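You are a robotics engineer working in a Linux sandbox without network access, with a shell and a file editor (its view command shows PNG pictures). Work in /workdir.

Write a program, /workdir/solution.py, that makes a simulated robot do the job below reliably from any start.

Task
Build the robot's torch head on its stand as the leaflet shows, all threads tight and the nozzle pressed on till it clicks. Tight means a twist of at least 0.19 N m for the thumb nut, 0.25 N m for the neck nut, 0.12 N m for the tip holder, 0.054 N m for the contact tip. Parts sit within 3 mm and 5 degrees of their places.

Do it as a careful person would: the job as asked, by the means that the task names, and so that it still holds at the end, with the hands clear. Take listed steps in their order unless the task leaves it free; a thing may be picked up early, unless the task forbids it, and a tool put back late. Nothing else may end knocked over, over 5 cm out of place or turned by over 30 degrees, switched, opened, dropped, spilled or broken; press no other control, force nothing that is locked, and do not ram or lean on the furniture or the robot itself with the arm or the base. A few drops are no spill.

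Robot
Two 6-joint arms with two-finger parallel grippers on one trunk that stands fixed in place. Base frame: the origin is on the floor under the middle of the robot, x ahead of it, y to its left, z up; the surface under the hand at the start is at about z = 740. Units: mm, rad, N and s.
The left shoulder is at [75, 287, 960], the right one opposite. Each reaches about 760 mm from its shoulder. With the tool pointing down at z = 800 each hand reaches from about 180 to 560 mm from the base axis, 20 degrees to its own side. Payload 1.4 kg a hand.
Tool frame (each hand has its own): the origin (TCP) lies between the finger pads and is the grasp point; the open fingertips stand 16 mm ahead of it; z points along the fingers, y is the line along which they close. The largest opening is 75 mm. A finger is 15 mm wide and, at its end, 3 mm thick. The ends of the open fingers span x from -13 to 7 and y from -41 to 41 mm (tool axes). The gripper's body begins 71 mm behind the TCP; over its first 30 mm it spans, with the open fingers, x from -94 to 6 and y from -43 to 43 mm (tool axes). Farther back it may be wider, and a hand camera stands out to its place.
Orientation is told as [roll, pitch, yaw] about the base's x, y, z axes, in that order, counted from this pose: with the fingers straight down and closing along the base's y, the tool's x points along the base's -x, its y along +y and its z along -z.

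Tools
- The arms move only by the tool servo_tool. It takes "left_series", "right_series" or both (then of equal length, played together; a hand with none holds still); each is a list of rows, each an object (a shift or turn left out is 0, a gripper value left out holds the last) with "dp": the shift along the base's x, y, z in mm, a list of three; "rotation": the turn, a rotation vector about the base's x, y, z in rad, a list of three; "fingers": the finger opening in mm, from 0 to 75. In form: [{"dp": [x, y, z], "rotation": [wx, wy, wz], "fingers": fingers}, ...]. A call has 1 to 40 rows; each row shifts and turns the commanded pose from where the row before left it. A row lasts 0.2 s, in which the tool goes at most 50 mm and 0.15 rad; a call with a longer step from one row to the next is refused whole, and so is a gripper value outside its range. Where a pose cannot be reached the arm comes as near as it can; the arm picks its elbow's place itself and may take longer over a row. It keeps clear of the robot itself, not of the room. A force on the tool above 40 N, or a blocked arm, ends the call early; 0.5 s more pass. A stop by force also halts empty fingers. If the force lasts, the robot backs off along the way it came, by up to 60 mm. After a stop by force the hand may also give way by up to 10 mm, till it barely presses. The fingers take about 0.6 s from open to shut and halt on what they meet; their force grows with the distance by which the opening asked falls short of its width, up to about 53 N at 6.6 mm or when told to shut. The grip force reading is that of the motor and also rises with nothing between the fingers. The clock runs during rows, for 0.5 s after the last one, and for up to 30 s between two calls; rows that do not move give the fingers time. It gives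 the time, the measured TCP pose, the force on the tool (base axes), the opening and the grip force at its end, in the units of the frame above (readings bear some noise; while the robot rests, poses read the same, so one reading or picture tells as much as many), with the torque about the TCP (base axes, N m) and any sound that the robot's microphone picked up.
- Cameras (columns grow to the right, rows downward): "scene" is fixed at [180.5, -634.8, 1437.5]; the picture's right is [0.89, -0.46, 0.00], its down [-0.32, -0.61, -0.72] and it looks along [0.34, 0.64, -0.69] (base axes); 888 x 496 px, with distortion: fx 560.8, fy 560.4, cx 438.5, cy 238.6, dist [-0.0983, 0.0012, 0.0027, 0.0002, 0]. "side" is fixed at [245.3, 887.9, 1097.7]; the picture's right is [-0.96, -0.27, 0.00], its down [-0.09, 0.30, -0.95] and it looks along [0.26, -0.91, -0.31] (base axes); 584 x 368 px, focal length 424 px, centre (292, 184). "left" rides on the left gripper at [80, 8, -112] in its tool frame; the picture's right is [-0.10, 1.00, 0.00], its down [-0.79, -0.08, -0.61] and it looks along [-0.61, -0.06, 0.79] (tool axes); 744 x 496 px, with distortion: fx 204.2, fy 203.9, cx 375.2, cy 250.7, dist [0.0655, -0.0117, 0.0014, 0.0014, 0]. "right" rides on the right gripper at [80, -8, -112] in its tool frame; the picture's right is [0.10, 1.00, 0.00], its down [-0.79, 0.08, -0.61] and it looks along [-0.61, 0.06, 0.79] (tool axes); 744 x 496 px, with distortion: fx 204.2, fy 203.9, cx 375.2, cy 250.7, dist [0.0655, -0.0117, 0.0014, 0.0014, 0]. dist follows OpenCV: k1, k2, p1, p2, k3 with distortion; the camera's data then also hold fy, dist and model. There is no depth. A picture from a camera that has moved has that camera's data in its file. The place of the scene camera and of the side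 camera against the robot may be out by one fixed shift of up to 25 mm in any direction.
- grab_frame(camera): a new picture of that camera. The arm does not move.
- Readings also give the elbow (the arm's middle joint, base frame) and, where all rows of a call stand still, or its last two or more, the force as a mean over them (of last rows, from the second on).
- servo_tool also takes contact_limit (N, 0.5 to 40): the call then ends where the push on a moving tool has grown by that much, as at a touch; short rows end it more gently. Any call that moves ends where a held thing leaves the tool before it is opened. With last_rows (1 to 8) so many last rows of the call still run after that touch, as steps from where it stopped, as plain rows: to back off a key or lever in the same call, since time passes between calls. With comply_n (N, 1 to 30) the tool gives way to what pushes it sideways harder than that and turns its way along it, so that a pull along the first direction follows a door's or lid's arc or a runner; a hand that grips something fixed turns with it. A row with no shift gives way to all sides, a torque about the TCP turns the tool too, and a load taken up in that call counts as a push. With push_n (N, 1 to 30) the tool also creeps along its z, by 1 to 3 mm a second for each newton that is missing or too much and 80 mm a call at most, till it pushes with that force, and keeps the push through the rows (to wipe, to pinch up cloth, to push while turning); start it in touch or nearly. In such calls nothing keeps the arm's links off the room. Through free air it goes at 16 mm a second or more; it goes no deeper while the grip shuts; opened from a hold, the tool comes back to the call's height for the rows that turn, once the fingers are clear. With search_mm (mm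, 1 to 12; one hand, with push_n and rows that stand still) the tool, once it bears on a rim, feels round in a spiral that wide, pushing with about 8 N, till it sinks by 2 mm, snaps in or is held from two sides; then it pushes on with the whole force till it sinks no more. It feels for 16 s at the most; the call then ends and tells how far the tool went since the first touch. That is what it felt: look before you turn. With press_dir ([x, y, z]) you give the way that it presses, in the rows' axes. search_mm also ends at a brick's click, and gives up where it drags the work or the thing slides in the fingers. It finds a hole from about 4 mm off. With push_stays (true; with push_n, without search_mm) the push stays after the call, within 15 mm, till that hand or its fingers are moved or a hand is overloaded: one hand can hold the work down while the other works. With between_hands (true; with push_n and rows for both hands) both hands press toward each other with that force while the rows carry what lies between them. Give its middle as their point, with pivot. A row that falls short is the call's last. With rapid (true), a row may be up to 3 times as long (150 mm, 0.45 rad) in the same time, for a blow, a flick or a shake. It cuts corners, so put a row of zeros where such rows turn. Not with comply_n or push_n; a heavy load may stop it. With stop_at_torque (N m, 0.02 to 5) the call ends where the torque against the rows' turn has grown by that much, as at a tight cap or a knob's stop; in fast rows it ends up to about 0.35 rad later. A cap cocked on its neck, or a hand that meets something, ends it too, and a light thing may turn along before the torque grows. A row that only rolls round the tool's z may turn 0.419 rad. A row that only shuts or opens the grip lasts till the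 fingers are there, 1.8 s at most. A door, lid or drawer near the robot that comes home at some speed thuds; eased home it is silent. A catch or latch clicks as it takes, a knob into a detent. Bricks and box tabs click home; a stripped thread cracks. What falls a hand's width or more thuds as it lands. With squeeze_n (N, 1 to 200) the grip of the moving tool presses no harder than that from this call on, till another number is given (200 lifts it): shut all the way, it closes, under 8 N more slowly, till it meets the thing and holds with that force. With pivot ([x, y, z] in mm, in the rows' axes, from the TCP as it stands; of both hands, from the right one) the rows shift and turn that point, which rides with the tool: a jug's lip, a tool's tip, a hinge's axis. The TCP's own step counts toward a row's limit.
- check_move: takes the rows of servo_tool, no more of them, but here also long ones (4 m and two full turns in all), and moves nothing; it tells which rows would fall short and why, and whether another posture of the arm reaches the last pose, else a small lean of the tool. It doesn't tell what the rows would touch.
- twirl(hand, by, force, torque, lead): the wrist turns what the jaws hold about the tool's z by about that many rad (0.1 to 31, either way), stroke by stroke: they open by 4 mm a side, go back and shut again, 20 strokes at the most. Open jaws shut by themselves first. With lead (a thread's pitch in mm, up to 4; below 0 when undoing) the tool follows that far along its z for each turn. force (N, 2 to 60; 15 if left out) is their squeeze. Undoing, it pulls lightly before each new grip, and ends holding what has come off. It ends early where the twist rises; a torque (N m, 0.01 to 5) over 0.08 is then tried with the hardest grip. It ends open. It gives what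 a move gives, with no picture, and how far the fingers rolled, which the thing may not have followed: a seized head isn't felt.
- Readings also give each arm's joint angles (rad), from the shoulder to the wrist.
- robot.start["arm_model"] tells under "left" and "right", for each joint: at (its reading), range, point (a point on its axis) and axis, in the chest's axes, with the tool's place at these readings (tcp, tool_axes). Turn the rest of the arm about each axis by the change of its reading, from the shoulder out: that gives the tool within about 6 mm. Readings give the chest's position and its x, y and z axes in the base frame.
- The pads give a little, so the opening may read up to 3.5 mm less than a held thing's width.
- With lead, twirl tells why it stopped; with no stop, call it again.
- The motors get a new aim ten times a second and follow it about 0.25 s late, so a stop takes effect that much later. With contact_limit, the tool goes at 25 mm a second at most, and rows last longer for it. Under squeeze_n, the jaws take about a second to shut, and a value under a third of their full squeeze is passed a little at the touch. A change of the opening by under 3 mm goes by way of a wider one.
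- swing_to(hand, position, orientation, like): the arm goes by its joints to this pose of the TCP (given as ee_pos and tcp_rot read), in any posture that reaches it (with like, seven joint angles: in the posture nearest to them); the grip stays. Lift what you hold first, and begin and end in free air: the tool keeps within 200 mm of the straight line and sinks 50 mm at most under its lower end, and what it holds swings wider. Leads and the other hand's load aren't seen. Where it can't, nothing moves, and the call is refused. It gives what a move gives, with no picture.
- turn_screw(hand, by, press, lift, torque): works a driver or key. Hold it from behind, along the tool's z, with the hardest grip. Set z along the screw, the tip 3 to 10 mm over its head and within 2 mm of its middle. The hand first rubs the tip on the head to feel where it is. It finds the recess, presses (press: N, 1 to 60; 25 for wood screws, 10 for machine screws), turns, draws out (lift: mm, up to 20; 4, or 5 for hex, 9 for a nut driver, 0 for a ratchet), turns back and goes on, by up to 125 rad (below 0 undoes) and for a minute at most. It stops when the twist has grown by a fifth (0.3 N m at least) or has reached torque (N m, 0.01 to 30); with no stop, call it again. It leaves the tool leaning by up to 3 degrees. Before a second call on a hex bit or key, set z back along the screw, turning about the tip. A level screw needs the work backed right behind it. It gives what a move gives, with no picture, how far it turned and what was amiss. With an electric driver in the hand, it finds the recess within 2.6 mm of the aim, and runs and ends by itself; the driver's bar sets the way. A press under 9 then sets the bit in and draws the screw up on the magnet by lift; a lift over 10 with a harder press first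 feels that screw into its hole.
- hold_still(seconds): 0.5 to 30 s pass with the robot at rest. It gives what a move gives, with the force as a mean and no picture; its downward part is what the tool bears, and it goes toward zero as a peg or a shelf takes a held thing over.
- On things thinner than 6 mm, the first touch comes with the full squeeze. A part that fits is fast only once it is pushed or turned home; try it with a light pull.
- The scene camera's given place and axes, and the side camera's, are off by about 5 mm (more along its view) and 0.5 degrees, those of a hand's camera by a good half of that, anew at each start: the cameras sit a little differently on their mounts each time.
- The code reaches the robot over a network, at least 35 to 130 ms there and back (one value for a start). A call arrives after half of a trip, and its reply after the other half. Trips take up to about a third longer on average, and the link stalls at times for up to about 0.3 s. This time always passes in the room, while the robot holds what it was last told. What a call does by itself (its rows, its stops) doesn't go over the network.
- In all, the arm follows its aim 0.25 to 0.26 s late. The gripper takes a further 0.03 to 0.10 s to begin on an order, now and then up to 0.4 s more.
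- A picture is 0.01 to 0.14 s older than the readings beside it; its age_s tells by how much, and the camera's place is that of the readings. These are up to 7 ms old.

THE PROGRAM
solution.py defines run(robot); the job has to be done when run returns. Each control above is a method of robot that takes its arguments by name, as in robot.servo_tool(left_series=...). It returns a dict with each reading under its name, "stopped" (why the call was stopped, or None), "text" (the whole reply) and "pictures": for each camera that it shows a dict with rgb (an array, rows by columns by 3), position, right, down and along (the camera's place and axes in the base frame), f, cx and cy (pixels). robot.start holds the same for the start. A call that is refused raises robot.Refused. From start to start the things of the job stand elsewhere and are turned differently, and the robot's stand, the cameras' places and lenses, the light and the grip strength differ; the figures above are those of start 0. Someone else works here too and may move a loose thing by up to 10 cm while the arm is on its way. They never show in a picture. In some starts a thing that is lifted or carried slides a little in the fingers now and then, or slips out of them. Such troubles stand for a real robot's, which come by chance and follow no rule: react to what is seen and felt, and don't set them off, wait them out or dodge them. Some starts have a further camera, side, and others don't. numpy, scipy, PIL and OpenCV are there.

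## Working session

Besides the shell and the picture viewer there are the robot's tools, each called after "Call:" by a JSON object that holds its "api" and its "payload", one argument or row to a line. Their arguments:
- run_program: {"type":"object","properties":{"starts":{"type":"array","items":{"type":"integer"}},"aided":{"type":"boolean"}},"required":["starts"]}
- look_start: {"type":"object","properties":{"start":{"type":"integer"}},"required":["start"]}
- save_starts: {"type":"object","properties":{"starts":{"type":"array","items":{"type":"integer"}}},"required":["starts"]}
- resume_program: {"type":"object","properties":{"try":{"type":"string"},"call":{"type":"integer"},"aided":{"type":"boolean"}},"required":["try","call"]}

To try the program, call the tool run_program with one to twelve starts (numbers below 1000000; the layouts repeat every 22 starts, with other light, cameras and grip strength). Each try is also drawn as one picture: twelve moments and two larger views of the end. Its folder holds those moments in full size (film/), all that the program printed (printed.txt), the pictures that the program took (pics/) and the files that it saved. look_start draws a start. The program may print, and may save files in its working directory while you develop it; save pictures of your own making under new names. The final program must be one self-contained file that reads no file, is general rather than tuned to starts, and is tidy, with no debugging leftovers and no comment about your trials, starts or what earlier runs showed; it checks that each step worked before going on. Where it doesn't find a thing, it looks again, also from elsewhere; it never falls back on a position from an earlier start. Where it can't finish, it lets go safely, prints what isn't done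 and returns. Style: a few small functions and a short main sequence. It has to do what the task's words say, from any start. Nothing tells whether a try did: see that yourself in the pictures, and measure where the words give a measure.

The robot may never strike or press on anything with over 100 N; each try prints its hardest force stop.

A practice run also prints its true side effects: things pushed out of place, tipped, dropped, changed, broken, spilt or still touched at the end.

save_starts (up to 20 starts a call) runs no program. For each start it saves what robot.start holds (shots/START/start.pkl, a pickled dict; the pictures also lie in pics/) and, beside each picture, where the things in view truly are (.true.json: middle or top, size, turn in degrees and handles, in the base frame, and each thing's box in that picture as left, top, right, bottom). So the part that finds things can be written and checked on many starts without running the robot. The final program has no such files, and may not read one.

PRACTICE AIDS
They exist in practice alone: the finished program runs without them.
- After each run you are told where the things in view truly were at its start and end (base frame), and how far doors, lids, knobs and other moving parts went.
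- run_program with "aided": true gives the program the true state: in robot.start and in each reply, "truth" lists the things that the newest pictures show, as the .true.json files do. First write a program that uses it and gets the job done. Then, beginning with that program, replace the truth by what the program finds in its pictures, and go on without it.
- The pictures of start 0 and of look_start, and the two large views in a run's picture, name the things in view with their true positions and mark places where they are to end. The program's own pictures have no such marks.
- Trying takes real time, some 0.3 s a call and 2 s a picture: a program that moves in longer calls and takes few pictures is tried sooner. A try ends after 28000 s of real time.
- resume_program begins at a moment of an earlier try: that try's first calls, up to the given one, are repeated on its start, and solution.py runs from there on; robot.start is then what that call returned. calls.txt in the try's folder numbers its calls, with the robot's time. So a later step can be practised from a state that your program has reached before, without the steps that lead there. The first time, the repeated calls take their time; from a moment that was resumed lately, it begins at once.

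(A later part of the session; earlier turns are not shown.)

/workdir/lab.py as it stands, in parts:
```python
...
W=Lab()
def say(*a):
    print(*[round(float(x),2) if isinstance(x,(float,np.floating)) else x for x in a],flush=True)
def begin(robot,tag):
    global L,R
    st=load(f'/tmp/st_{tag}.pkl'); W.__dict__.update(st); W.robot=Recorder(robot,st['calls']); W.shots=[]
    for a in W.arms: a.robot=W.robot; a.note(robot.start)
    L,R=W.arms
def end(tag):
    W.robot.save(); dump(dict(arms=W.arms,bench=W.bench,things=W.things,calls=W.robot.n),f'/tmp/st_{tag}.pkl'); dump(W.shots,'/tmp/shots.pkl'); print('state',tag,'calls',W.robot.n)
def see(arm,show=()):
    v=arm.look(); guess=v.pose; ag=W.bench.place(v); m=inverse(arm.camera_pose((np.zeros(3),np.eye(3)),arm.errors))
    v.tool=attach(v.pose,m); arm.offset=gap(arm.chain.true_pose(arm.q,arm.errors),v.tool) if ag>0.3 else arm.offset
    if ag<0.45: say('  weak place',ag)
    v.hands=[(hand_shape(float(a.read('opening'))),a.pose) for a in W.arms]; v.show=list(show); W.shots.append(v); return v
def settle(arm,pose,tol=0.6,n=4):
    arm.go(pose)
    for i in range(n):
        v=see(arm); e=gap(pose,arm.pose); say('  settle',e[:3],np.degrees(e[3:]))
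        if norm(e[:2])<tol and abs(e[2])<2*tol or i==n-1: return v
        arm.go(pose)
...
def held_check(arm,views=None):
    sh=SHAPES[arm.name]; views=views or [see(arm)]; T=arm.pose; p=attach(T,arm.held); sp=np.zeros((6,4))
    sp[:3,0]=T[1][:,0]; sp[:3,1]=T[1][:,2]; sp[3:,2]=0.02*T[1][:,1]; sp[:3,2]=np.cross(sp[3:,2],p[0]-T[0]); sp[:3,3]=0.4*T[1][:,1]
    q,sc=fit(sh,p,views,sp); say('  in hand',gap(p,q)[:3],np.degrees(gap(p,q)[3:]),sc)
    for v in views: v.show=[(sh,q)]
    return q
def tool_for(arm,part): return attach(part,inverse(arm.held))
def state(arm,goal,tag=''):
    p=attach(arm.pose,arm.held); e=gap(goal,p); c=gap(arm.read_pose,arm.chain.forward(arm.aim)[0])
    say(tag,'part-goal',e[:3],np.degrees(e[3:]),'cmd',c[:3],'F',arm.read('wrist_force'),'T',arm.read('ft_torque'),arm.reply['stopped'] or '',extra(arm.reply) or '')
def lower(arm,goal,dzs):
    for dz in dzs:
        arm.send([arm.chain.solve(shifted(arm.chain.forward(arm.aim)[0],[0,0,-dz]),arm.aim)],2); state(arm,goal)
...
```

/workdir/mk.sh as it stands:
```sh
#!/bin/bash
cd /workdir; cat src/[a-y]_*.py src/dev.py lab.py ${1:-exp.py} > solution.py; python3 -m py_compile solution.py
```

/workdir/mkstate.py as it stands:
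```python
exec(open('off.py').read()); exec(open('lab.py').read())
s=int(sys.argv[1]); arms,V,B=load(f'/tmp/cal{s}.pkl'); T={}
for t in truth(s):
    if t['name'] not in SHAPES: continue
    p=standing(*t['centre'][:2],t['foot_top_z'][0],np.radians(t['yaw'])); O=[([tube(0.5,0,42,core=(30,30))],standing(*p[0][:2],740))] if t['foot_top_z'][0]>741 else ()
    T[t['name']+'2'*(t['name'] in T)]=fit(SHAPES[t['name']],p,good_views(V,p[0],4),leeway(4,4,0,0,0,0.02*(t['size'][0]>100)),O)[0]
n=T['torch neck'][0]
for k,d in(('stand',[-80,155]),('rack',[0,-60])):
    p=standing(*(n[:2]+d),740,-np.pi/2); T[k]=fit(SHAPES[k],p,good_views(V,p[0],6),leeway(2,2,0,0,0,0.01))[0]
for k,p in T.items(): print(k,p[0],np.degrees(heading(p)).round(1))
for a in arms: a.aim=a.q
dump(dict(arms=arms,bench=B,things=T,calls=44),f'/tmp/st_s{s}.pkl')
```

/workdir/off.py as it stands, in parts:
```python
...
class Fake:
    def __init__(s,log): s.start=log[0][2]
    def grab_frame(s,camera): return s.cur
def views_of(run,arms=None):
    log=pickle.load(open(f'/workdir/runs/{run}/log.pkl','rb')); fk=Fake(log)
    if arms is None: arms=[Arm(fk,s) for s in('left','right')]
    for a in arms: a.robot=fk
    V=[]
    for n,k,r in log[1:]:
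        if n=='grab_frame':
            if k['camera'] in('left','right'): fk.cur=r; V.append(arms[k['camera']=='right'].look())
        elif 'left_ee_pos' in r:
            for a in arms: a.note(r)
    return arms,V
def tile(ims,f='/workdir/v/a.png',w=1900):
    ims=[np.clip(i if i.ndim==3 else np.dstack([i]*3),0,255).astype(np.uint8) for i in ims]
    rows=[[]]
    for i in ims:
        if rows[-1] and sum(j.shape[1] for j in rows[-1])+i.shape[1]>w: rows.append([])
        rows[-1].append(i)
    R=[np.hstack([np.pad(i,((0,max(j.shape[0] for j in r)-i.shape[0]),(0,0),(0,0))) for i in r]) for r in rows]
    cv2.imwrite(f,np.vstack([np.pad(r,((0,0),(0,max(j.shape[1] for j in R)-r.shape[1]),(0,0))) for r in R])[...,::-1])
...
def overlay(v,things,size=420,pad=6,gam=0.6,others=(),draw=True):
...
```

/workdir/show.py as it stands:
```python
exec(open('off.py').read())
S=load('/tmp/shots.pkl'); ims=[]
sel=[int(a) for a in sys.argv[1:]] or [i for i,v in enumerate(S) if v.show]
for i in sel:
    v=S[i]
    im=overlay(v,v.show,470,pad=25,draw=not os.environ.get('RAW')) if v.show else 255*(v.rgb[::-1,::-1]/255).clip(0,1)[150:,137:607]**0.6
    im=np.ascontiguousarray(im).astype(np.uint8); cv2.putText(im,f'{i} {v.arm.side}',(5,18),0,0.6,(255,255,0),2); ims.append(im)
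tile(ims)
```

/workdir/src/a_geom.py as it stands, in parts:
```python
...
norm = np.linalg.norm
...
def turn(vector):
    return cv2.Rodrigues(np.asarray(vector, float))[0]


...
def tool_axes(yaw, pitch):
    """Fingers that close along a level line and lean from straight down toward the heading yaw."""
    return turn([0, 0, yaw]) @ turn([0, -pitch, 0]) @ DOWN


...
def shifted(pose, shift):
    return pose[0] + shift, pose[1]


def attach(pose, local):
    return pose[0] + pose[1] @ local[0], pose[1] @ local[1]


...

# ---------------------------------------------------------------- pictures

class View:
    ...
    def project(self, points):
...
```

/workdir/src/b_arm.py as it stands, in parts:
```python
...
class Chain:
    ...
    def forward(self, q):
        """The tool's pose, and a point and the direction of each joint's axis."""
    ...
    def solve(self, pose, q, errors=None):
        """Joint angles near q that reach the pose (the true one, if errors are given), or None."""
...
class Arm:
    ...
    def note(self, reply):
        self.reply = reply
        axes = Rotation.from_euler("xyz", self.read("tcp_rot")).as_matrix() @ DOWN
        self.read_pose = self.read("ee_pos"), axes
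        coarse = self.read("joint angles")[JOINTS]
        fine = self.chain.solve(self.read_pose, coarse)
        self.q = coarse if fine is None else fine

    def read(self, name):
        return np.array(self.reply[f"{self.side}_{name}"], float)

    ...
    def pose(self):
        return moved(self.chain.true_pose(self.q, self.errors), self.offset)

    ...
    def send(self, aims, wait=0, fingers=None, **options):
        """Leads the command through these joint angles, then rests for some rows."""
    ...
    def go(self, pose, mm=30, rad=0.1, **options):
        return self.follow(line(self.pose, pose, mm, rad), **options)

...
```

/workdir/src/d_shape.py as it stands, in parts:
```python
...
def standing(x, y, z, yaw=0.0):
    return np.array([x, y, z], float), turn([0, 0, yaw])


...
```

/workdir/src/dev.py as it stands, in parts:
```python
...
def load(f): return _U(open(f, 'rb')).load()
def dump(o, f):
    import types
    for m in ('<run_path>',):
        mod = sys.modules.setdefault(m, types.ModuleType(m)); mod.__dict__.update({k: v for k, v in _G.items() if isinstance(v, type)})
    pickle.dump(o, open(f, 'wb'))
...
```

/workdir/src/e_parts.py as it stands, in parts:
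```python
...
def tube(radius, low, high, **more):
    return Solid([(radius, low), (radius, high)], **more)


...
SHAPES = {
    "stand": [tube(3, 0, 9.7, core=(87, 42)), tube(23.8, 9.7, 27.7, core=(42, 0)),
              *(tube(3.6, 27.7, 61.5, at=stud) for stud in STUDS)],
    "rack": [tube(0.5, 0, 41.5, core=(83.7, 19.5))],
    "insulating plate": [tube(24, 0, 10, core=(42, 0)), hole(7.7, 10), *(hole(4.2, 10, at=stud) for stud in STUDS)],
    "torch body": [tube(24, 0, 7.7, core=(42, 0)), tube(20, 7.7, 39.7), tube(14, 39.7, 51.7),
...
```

View /workdir/v/a.png

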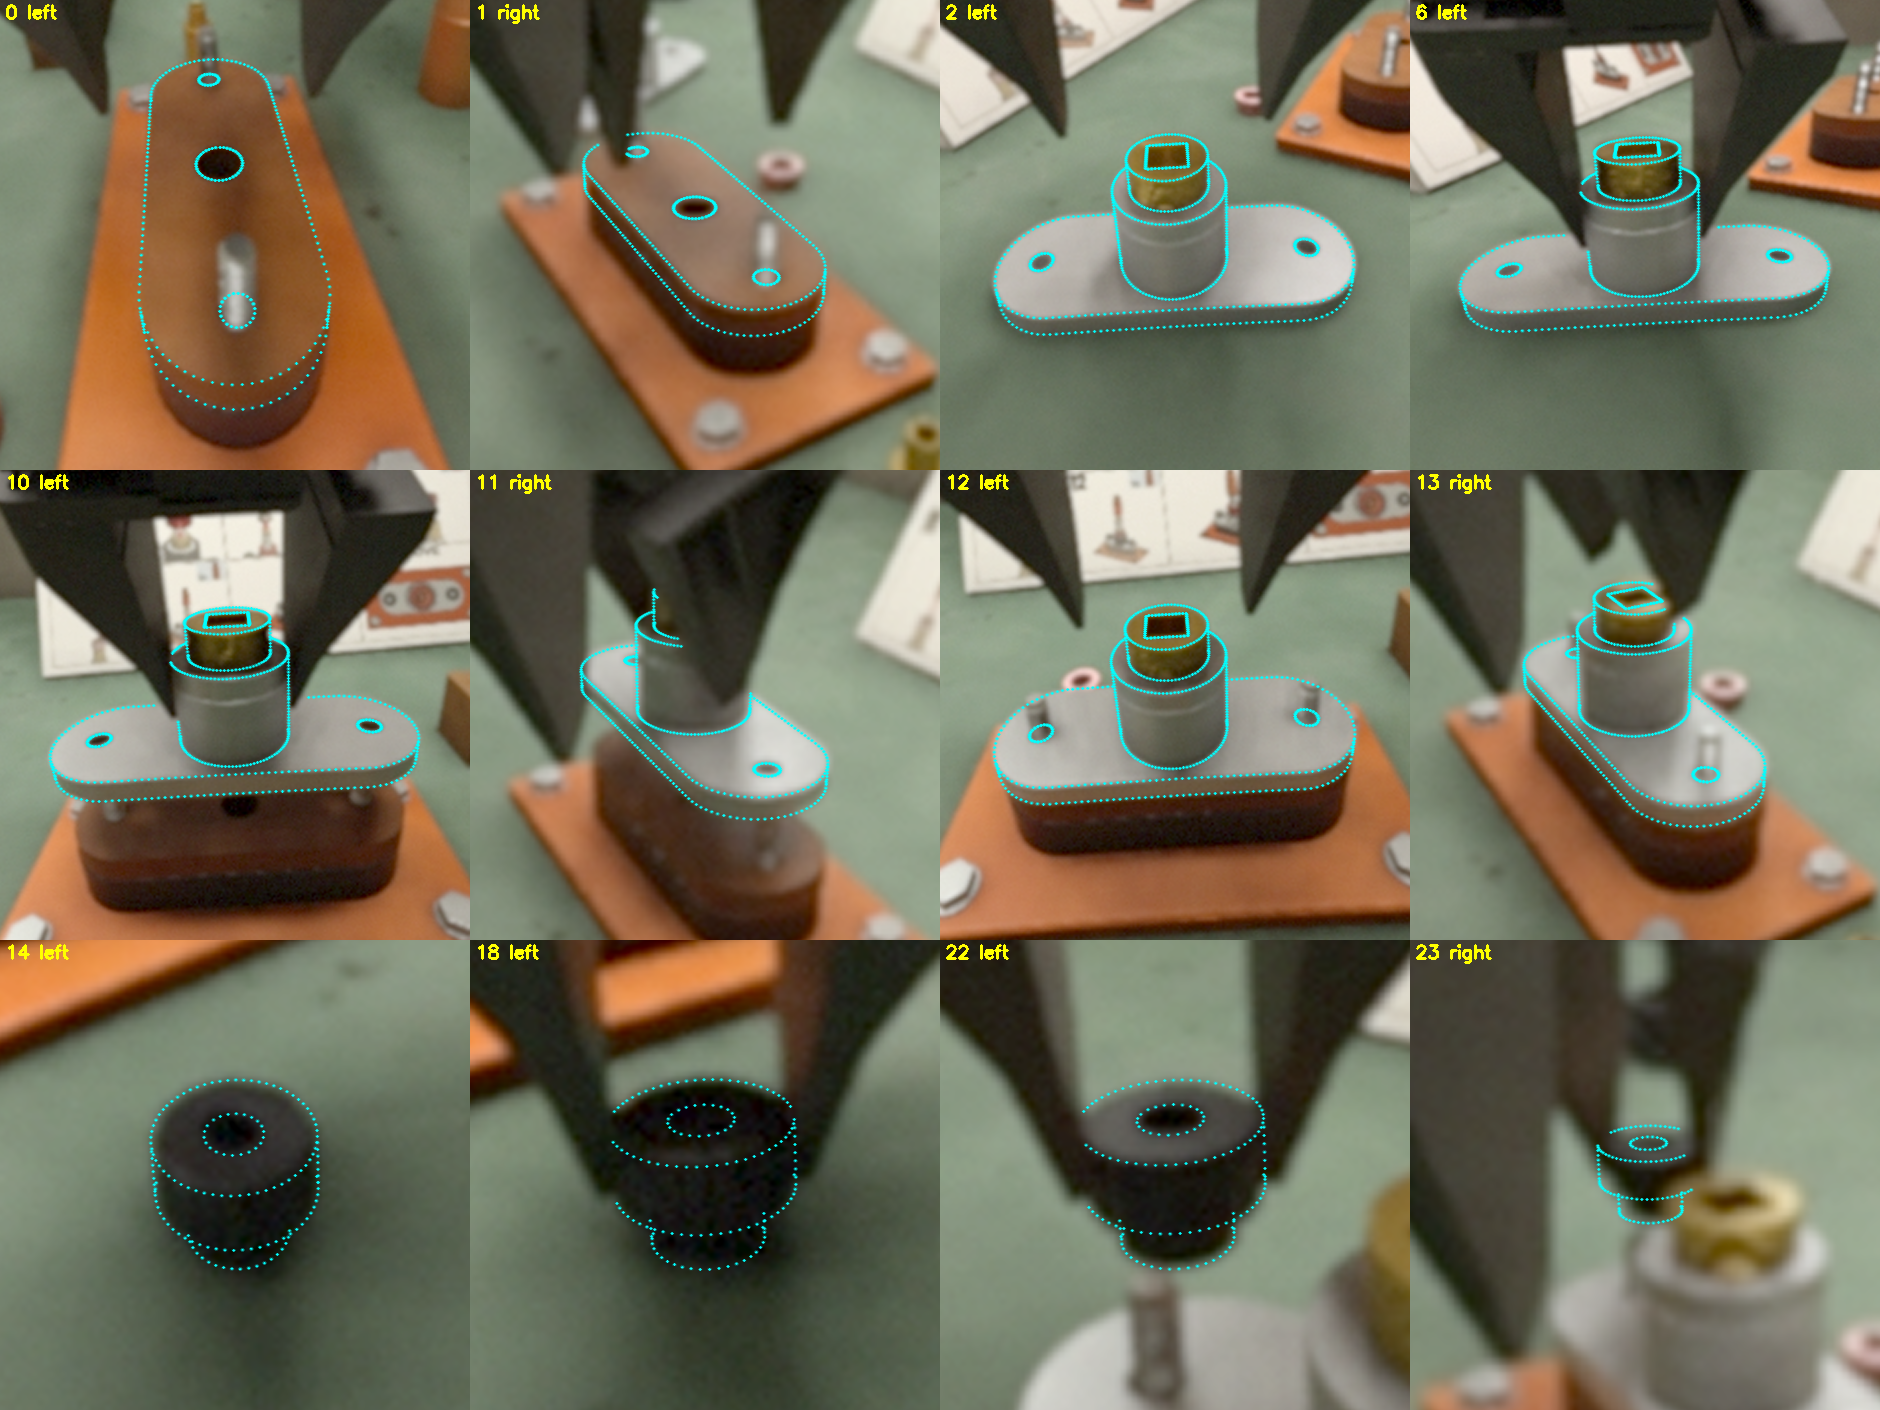

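```bash
cd /workdir && cat >> lab.py <<'E'
def resync(arm): arm.aim=arm.q
def about(pose,c,a):
    T=turn([0,0,a]); return c+T@(pose[0]-c),T@pose[1]
E
cat > exp.py <<'E'
def run(robot):
    begin(robot,'c')
    try:
        S=W.things['stand']; goal=shifted(attach(S,standing(-50,0,0)),[0,0,45.6]); goal=(goal[0],tool_axes(np.radians(45),0.5)@L.held[1])
        v=see(L); v.show=[(SHAPES['stand'],S),(SHAPES['thumb nut'],attach(L.pose,L.held))]; state(L,goal)
        lower(L,goal,[3,3,2]); v=see(L); v.show=[(SHAPES['stand'],S),(SHAPES['thumb nut'],attach(L.pose,L.held))]
        L.send([],3,push_n=6,search_mm=5,press_dir=[0,0,-1]); state(L,goal); v=see(L); v.show=[(SHAPES['stand'],S),(SHAPES['thumb nut'],attach(L.pose,L.held))]
        L.send([],3); state(L,goal); held_check(L)
    finally: end('d')
E
./mk.sh
```

```text
(no output)
```

Call:
{"api": "resume_program", "payload": {
  "try": "014_start2",
  "call": 141
}}

```text
start 2: the program ran to its end; ended at 223 s after 9 calls; force stops 0; side effects: th nut1 is still touched; picture: runs/015_start2/film.png
truly, at the start (base frame, mm): insulating plate middle [276.0, 270.0, 745.0], turned 108.0 degrees; torch body middle [542.0, 234.0, 766.0], turned 31.0 degrees; rubber boot middle [641.0, 386.0, 755.0], turned 47.0 degrees; torch neck middle [570.0, -105.0, 808.0], turned -90.0 degrees; wire liner middle [570.0, -165.0, 768.0], turned -90.0 degrees; insulator sleeve middle [421.0, -171.0, 747.0], turned -28.0 degrees; gas diffuser middle [563.0, 102.0, 746.0], turned -148.0 degrees; thumb nut middle [582.0, 495.0, 749.0], turned -35.0 degrees; thumb nut middle [391.0, 100.0, 749.0], turned 23.0 degrees; neck nut middle [493.0, -252.0, 749.0], turned 111.0 degrees; tip holder middle [492.0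, -79.0, 758.0], turned 58.0 degrees; contact tip middle [570.0, -220.0, 791.0], turned -90.0 degrees; gas nozzle middle [368.0, -26.0, 777.0], turned 160.0 degrees
truly, at the end (base frame, mm): insulating plate middle [490.0, 49.0, 773.0], turned 90.0 degrees; torch body middle [489.0, 50.0, 804.0], turned 90.0 degrees; rubber boot middle [641.0, 386.0, 755.0], turned 47.0 degrees; torch neck middle [570.0, -105.0, 808.0], turned -90.0 degrees; wire liner middle [570.0, -165.0, 768.0], turned -90.0 degrees; insulator sleeve middle [421.0, -171.0, 747.0], turned -28.0 degrees; gas diffuser middle [563.0, 102.0, 746.0], turned -148.0 degrees; thumb nut middle [582.0, 495.0, 749.0], turned -35.0 degrees; thumb nut middle [494.0, 109.0, 811.0], turned 97.0 degrees; neck nut middle [493.0, -252.0, 749.0], turned 111.0 degrees; tip holder middle [492.0, -79.0, 758.0], turned 58.0 degrees; contact tip middle [570.0, -220.0, 791.0], turned -90.0 degrees; gas nozzle middle [368.0, -26.0, 777.0], turned 160.0 degrees; leaflet middle [806.0, 17.0, 873.0], turned -86.0 degrees
 part-goal [ 3.99 -1.29 22.41] [-0.12 -0.47  0.17] cmd [-2.27  1.78 -0.78] F [-4.7  3.2 -0.7] T [-0.05 -0.05  0.01]  ['taken']
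 part-goal [ 2.82 -0.81 19.87] [ 0.07 -0.22  0.1 ] cmd [-1.18  1.39 -1.28] F [ 0.  -1.1  1.3] T [0.02 0.03 0.  ]  
 part-goal [ 0.94  0.39 16.92] [0.26 0.1  0.11] cmd [ 0.61  0.29 -1.38] F [-3.   1.2  0.9] T [0.02 0.04 0.01]  
 part-goal [ 1.34 -0.31 15.51] [0.26 0.1  0.11] cmd [ 0.21  1.   -1.98] F [-2.   1.4  0.8] T [0.05 0.05 0.01]  
 part-goal [ 0.53  7.81 13.81] [-0.44 -1.4   0.36] cmd [ 1.81 -6.6   0.02] F [-4.7  1.4  8.3] T [-0.07 -0.01  0.01]  ['the left tool went since the first touch: [-1.2, 7.7, -0.1]']
 part-goal [ 1.43  8.12 14.74] [-0.5  -1.52  0.34] cmd [ 1.61 -6.8   0.12] F [-5.   1.8  9.3] T [-0.09 -0.07  0.04]  
  in hand [0.83 1.19 1.85] [-0.31  0.3  -0.01] 0.64
state d calls 150
```

```bash
cd /workdir && python3 show.py
```

```text
(no output)
```

View /workdir/v/a.png

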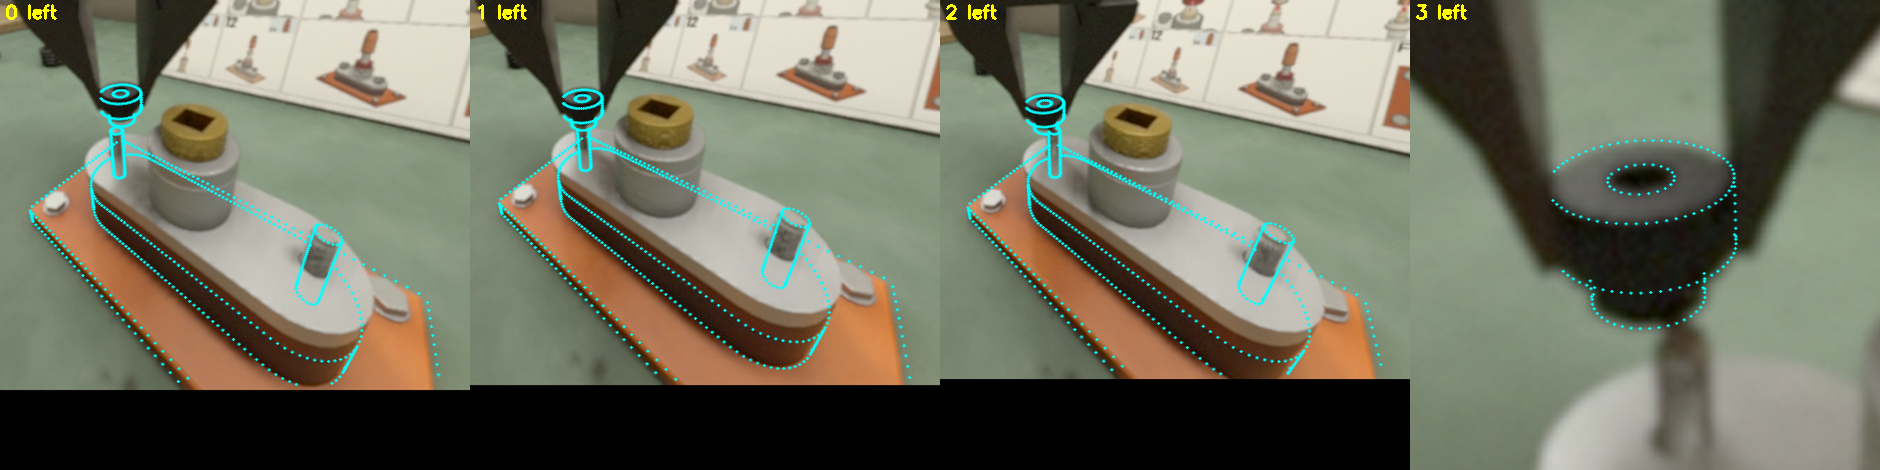

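```bash
cd /workdir && cat > exp.py <<'E'
def run(robot):
    begin(robot,'s2'); out=[]; rng=np.random.default_rng(0)
    try:
        P=(np.array([490.,70,880]),tool_axes(0.2,0.55)); L.go(P); q0=L.q.copy()
        for method in range(4):
            for i in range(10):
                q=L.chain.solve(shifted(L.chain.forward(q0)[0],rng.normal(size=3)*2.5),q0)
                amp=np.radians([0.25,0.45,0.3,0.9,0.8,1.1])
                if method==0: aims=[q]
                if method==1: aims=[q+amp*a*s for a,s in zip(np.linspace(1.5,0.2,10),[1,-1]*5)]+[q]
                if method==2: aims=[q+amp*a*s for a,s in zip(np.linspace(1.2,0.2,6),[1,-1]*5) for _ in range(2)]+[q]
                if method==3: aims=[q+amp*2]*3+[q+amp*a for a in (1.5,1,0.5)]+[q]
                L.send(aims,2); rec=[L.q-q]; pos=[L.read_pose[0]-L.chain.forward(q)[0][0]]
                for k in range(2):
                    L.note(W.robot.hold_still(seconds=2.0)); rec.append(L.q-q); pos.append(L.read_pose[0]-L.chain.forward(q)[0][0])
                out.append((method,np.degrees(rec),np.array(pos)))
        pickle.dump(out,open('/tmp/out.pkl','wb'))
        for m in range(4):
            A=np.array([o[1] for o in out if o[0]==m]); Bq=np.array([o[2] for o in out if o[0]==m])
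            say(m,'mean',A[:,0].mean(0),'sd',A[:,0].std(0),'drift',np.abs(A[:,1]-A[:,0]).mean(0),np.abs(A[:,2]-A[:,1]).mean(0))
            say('   pos mean',Bq[:,0].mean(0),'sd',Bq[:,0].std(0),'drift',np.abs(Bq[:,1]-Bq[:,0]).mean(0),np.abs(Bq[:,2]-Bq[:,1]).mean(0))
    finally: end('x')
E
./mk.sh
```

```text
(no output)
```

Call:
{"api": "resume_program", "payload": {
  "try": "007_start2",
  "call": 44
}}

```text
start 2: the program ran to its end; ended at 392 s after 121 calls; force stops 0; side effects: none; picture: runs/016_start2/film.png
truly, at the start (base frame, mm): insulating plate middle [276.0, 270.0, 745.0], turned 108.0 degrees; torch body middle [542.0, 234.0, 766.0], turned 31.0 degrees; rubber boot middle [641.0, 386.0, 755.0], turned 47.0 degrees; torch neck middle [570.0, -105.0, 808.0], turned -90.0 degrees; wire liner middle [570.0, -165.0, 768.0], turned -90.0 degrees; insulator sleeve middle [421.0, -171.0, 747.0], turned -28.0 degrees; gas diffuser middle [563.0, 102.0, 746.0], turned -148.0 degrees; thumb nut middle [582.0, 495.0, 749.0], turned -35.0 degrees; thumb nut middle [391.0, 100.0, 749.0], turned 23.0 degrees; neck nut middle [493.0, -252.0, 749.0], turned 111.0 degrees; tip holder middle [492.0, -79.0, 758.0], turned 58.0 degrees; contact tip middle [570.0, -220.0, 791.0], turned -90.0 degrees; gas nozzle middle [368.0, -26.0, 777.0], turned 160.0 degrees
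truly, at the end (base frame, mm): insulating plate middle [276.0, 270.0, 745.0], turned 108.0 degrees; torch body middle [542.0, 234.0, 766.0], turned 31.0 degrees; rubber boot middle [641.0, 386.0, 755.0], turned 47.0 degrees; torch neck middle [570.0, -105.0, 808.0], turned -90.0 degrees; wire liner middle [570.0, -165.0, 768.0], turned -90.0 degrees; insulator sleeve middle [421.0, -171.0, 747.0], turned -28.0 degrees; gas diffuser middle [563.0, 102.0, 746.0], turned -148.0 degrees; thumb nut middle [582.0, 495.0, 749.0], turned -35.0 degrees; thumb nut middle [391.0, 100.0, 749.0], turned 23.0 degrees; neck nut middle [493.0, -252.0, 749.0], turned 111.0 degrees; tip holder middle [492.0, -79.0, 758.0], turned 58.0 degrees; contact tip middle [570.0, -220.0, 791.0], turned -90.0 degrees; gas nozzle middle [368.0, -26.0, 777.0], turned 160.0 degrees; leaflet middle [806.0, 17.0, 873.0], turned -86.0 degrees
0 mean [-0.06  0.53 -1.01  0.97 -0.21  0.38] sd [0.1  0.25 0.2  0.38 0.11 0.28] drift [0.01 0.03 0.05 0.05 0.03 0.02] [0.02 0.04 0.07 0.07 0.05 0.02]
   pos mean [ 0.4  -0.6   0.02] sd [1.07 0.96 1.65] drift [0.11 0.14 0.1 ] [0.11 0.07 0.09]
1 mean [ 0.03  0.52 -0.85  0.89 -0.11  0.56] sd [0.04 0.11 0.18 0.18 0.04 0.1 ] drift [0.01 0.03 0.05 0.06 0.02 0.02] [0.01 0.02 0.04 0.03 0.02 0.01]
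   pos mean [-0.25 -0.94 -0.59] sd [0.84 0.7  0.93] drift [0.09 0.08 0.11] [0.08 0.04 0.09]
2 mean [ 0.01  0.41 -0.67  0.81 -0.15  0.51] sd [0.08 0.12 0.29 0.14 0.06 0.07] drift [0.01 0.03 0.05 0.03 0.01 0.01] [0.01 0.05 0.13 0.04 0.02 0.01]
   pos mean [-0.6  -0.57 -0.62] sd [1.09 0.94 1.39] drift [0.09 0.07 0.09] [0.4  0.2  0.33]
3 mean [ 0.06  0.68 -0.58  1.18  0.32  0.9 ] sd [0.06 0.12 0.23 0.29 0.11 0.15] drift [0.01 0.03 0.04 0.05 0.03 0.04] [0.02 0.02 0.07 0.06 0.03 0.02]
   pos mean [-2.13  1.17 -3.36] sd [0.68 0.66 0.5 ] drift [0.13 0.07 0.23] [0.09 0.11 0.22]
state x calls 165
```

```bash
cd /workdir
cat > exp.py <<'E'
def run(robot):
    begin(robot,'c')
    try:
        S=W.things['stand']; goal=shifted(attach(S,standing(-50,0,0)),[0,0,45.6]); goal=(goal[0],tool_axes(np.radians(-30),0.5)@L.held[1])
        L.go(shifted(L.pose,[0,0,10])); L.go(tool_for(L,shifted(goal,[0,0,30])))
        R.go((np.array([470.,-50,860]),tool_axes(np.radians(25),0.6)))
        v=settle(L,tool_for(L,shifted(goal,[0,0,20])),1,1); w=see(R); state(L,goal)
        for u in (v,w): u.show=[(SHAPES['torch body'],W.things['torch body']),(SHAPES['thumb nut'],attach(L.pose,L.held)),([tube(3.6,45.6,61.5,at=(-50,0))],S)]
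        say(w.project(goal[0][None]),norm(w.pose[0]-goal[0]))
    finally: end('d')
E
./mk.sh
```

```text
(no output)
```

Call:
{"api": "resume_program", "payload": {
  "try": "014_start2",
  "call": 141
}}

```text
start 2: the program ran to its end; ended at 210 s after 6 calls; force stops 0; side effects: th nut1 is still touched; picture: runs/017_start2/film.png
truly, at the start (base frame, mm): insulating plate middle [276.0, 270.0, 745.0], turned 108.0 degrees; torch body middle [542.0, 234.0, 766.0], turned 31.0 degrees; rubber boot middle [641.0, 386.0, 755.0], turned 47.0 degrees; torch neck middle [570.0, -105.0, 808.0], turned -90.0 degrees; wire liner middle [570.0, -165.0, 768.0], turned -90.0 degrees; insulator sleeve middle [421.0, -171.0, 747.0], turned -28.0 degrees; gas diffuser middle [563.0, 102.0, 746.0], turned -148.0 degrees; thumb nut middle [582.0, 495.0, 749.0], turned -35.0 degrees; thumb nut middle [391.0, 100.0, 749.0], turned 23.0 degrees; neck nut middle [493.0, -252.0, 749.0], turned 111.0 degrees; tip holder middle [492.0, -79.0, 758.0], turned 58.0 degrees; contact tip middle [570.0, -220.0, 791.0], turned -90.0 degrees; gas nozzle middle [368.0, -26.0, 777.0], turned 160.0 degrees
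truly, at the end (base frame, mm): insulating plate middle [490.0, 49.0, 773.0], turned 90.0 degrees; torch body middle [489.0, 50.0, 804.0], turned 90.0 degrees; rubber boot middle [641.0, 386.0, 755.0], turned 47.0 degrees; torch neck middle [570.0, -105.0, 808.0], turned -90.0 degrees; wire liner middle [570.0, -165.0, 768.0], turned -90.0 degrees; insulator sleeve middle [421.0, -171.0, 747.0], turned -28.0 degrees; gas diffuser middle [563.0, 102.0, 746.0], turned -148.0 degrees; thumb nut middle [582.0, 495.0, 749.0], turned -35.0 degrees; thumb nut middle [493.0, 97.0, 816.0], turned 23.0 degrees; neck nut middle [493.0, -252.0, 749.0], turned 111.0 degrees; tip holder middle [492.0, -79.0, 758.0], turned 58.0 degrees; contact tip middle [570.0, -220.0, 791.0], turned -90.0 degrees; gas nozzle middle [368.0, -26.0, 777.0], turned 160.0 degrees; leaflet middle [806.0, 17.0, 873.0], turned -86.0 degrees
  settle [ 0.55 -2.12  1.01] [0.21 0.8  0.81]
 part-goal [ 0.22 -1.99 20.96] [0.21 0.8  0.81] cmd [ 1.01  0.67 -0.84] F [ 0.5 -0.5  1.2] T [0.01 0.08 0.06]  
[[474.9 218.7]] 284.89
state d calls 147
```

```bash
cd /workdir && cat > t11.py <<'E'
exec(open('off.py').read())
S=load('/tmp/shots.pkl')
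tile([overlay(v,v.show[1:],600,pad=22,others=v.show[:1],draw=d) for v in S for d in(0,1)]+[255*(S[1].rgb[::-1,::-1]/255).clip(0,1)**.6],w=1950)
E
python3 t11.py
```

```text
(no output)
```

View /workdir/v/a.png

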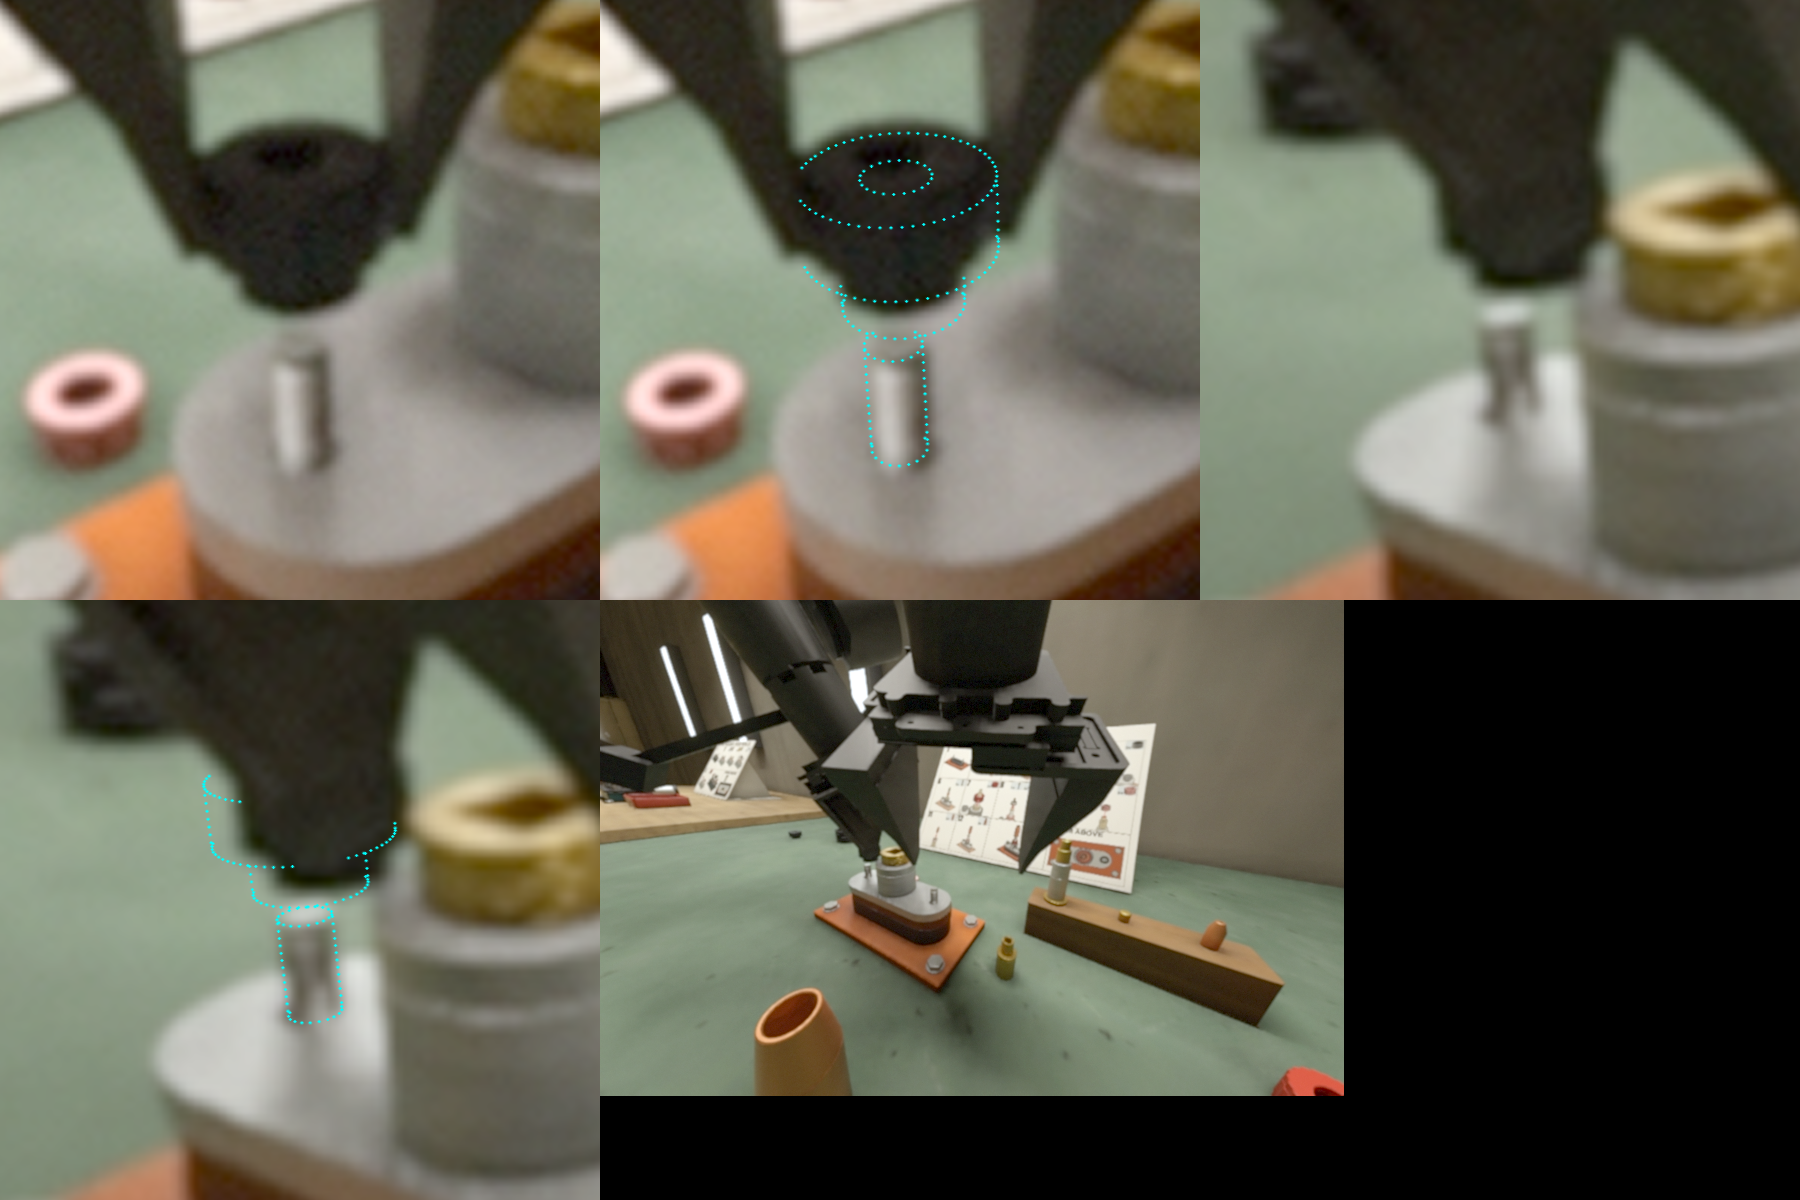

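```bash
cd /workdir && cat > t11.py <<'E'
exec(open('off.py').read())
ims=[]
for run,n in(('014_start2',8),('015_start2',9),('017_start2',9)):
    log=pickle.load(open(f'runs/{run}/log.pkl','rb'))
    P=[r['pictures']['left']['rgb'] for k,a,r in log[1:] if k=='grab_frame' and a['camera']=='left'][-n:]
    for i,p in enumerate(P):
        im=cv2.resize((255*(p[190:255,340:410][::-1,::-1]/255)**0.45).astype(np.uint8),None,fx=5.4,fy=5.4,interpolation=cv2.INTER_CUBIC); im[::54,::3]=255; im[::3,::54]=255
        cv2.putText(im,f'{run[:3]} {i}',(5,18),0,0.6,(255,255,0),2); ims.append(im)
tile(ims)
E
python3 t11.py
```

```text
(no output)
```

View /workdir/v/a.png

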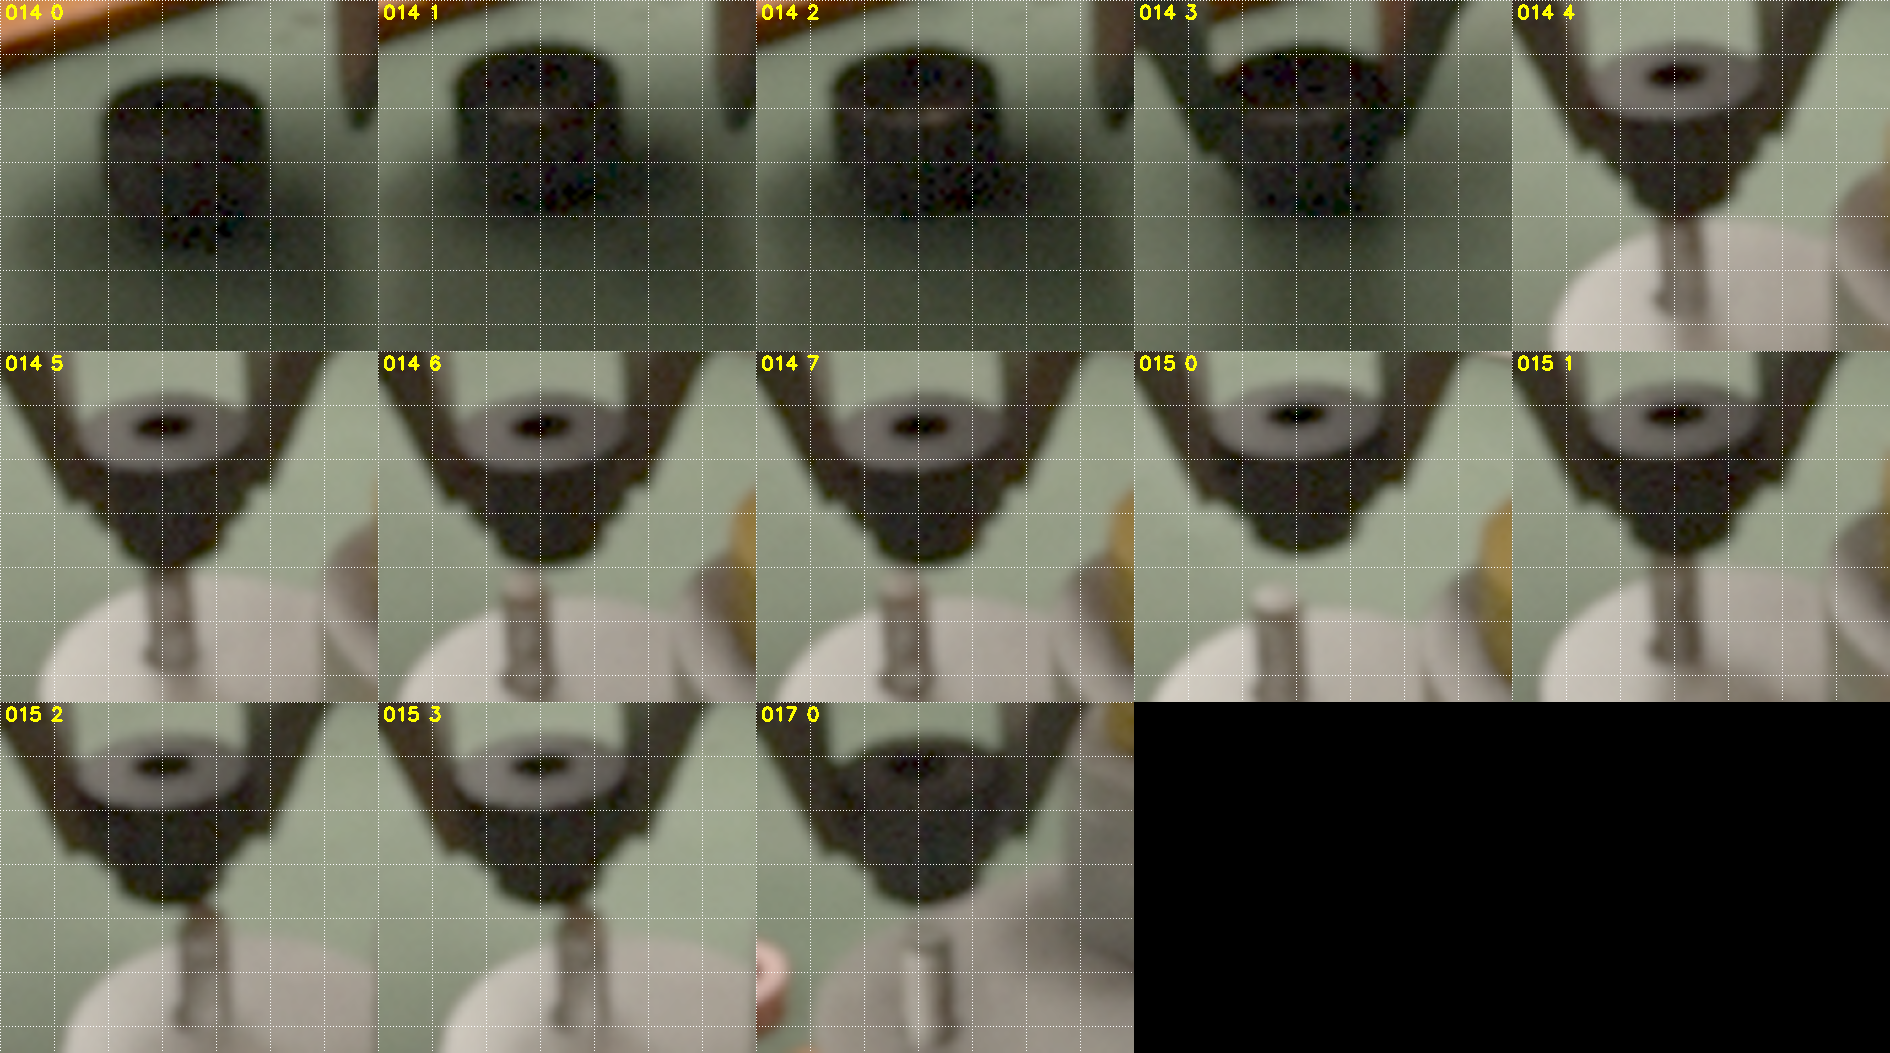

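```bash
cd /workdir && cat t5.py; tail -25 runs/006_start2/solution.py; python3 t5.py | tail
```

```text
import pickle,cv2,numpy as np
ims=[]
for s in range(40):
    d=pickle.load(open(f'shots/{s}/start.pkl','rb'))
    o=[]
    for c in('left','right'):
        p=d['pictures'][c]; im=p['rgb'].astype(np.float32); t=im[100:200,150:600].reshape(-1,3); m=np.median(t,0)
        g=im.sum(2)/3; hp=(g-cv2.GaussianBlur(g,(0,0),1))[100:200,150:600]
        o.append(f"{m.astype(int)} gr {np.log(m[1]/m[0]):.2f} gb {np.log(m[1]/m[2]):.2f} n {1.48*np.median(abs(hp)):.1f} f {p['f']:.0f} {p['rgb'].shape[:2]} k {p['dist'][0]:.2f}")
    if s%3==0: print(s,*o)
    ims.append(cv2.resize(d['pictures']['left']['rgb'][::-1,::-1,::-1],(248,165),interpolation=cv2.INTER_AREA))
cv2.imwrite('v/a.png',np.vstack([np.hstack(ims[i:i+8]) for i in range(0,40,8)]))
        r=s.call(rows,**k)
        p1,R1=s.pose()
        if not quiet: print(s.side,'go',np.round(p,1),'err',np.round(p1-p,1),np.round(np.degrees(logR(R1@R.T)),2),r['stopped'],r[s.side+'_wrist_force'],r['clock'])
        return r
    def look(s,cam=None,tag=''):
        r=s.robot.grab_frame(camera=cam or s.side); p=r['pictures'][cam or s.side]
        s.log.append(('pic',s.side,cam or s.side,tag,p,{a:b for a,b in s.r.items() if a not in('truth',)})); return p
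def run(robot):
    log=[]
    R=H(robot,'right',log); L=H(robot,'left',log)
    L.go([260,450,980],tool(0,0))
    out=[]
    cp,cR=Kin(robot.start['arm_model']['right']).fk(R.k.q0)
    def cmd(q,wait=3):
        nonlocal cp,cR
        p,T=R.k.fk(q); d=p-cp; w=logR(T@cR.T); n=int(max(np.linalg.norm(d)/30,np.linalg.norm(w)/0.1))+1
        R.call([{'dp':(d/n).tolist(),'rotation':(w/n).tolist()}]*n+[{}]*wait); cp,cR=p,T
        out.append((q.copy(),R.k.ik(*R.pose(),R.q()),R.pose()[0],R.r['right_mean force']))
    for p,T in (([470,-80,900],tool(0.5,0.6)),([350,-300,880],tool(0,0.1))):
        q0=R.k.ik(np.array(p),T,R.q()); cmd(q0)
        x=0
        for s,n in ((1,12),(-1,20),(1,20),(-1,12)):
            for i in range(n):
                x+=s*np.radians(0.1); cmd(q0+x*np.array([1,1.3,1,1.5,1.5,1.5]))
    pickle.dump((robot.start,out),open('log.pkl','wb'))
12 [82 91 67] gr 0.10 gb 0.31 n 0.8 f 204 (496, 744) k 0.07 [81 92 66] gr 0.13 gb 0.33 n 0.7 f 204 (496, 744) k 0.07
15 [58 69 52] gr 0.17 gb 0.28 n 0.7 f 204 (496, 744) k 0.07 [83 95 74] gr 0.14 gb 0.25 n 0.7 f 204 (496, 744) k 0.07
18 [79 93 68] gr 0.16 gb 0.31 n 0.7 f 204 (496, 744) k 0.07 [78 81 63] gr 0.04 gb 0.25 n 0.7 f 204 (496, 744) k 0.07
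21 [77 87 64] gr 0.12 gb 0.31 n 0.6 f 204 (496, 744) k 0.07 [73 85 66] gr 0.15 gb 0.25 n 0.6 f 204 (496, 744) k 0.07
24 [68 79 58] gr 0.15 gb 0.31 n 0.7 f 204 (496, 744) k 0.07 [78 87 65] gr 0.11 gb 0.29 n 0.6 f 204 (496, 744) k 0.07
27 [ 89 101  76] gr 0.13 gb 0.28 n 0.8 f 204 (496, 744) k 0.07 [67 74 54] gr 0.10 gb 0.32 n 0.6 f 204 (496, 744) k 0.07
30 [ 96 106  80] gr 0.10 gb 0.28 n 0.8 f 204 (496, 744) k 0.07 [83 88 64] gr 0.06 gb 0.32 n 0.7 f 204 (496, 744) k 0.07
33 [65 74 54] gr 0.13 gb 0.32 n 0.6 f 204 (496, 744) k 0.07 [ 89 100  74] gr 0.12 gb 0.30 n 0.6 f 204 (496, 744) k 0.07
36 [71 81 60] gr 0.13 gb 0.30 n 0.7 f 204 (496, 744) k 0.07 [65 74 57] gr 0.13 gb 0.26 n 0.6 f 204 (496, 744) k 0.07
39 [84 93 71] gr 0.10 gb 0.27 n 0.7 f 204 (496, 744) k 0.07 [76 91 72] gr 0.18 gb 0.23 n 0.6 f 204 (496, 744) k 0.07
```

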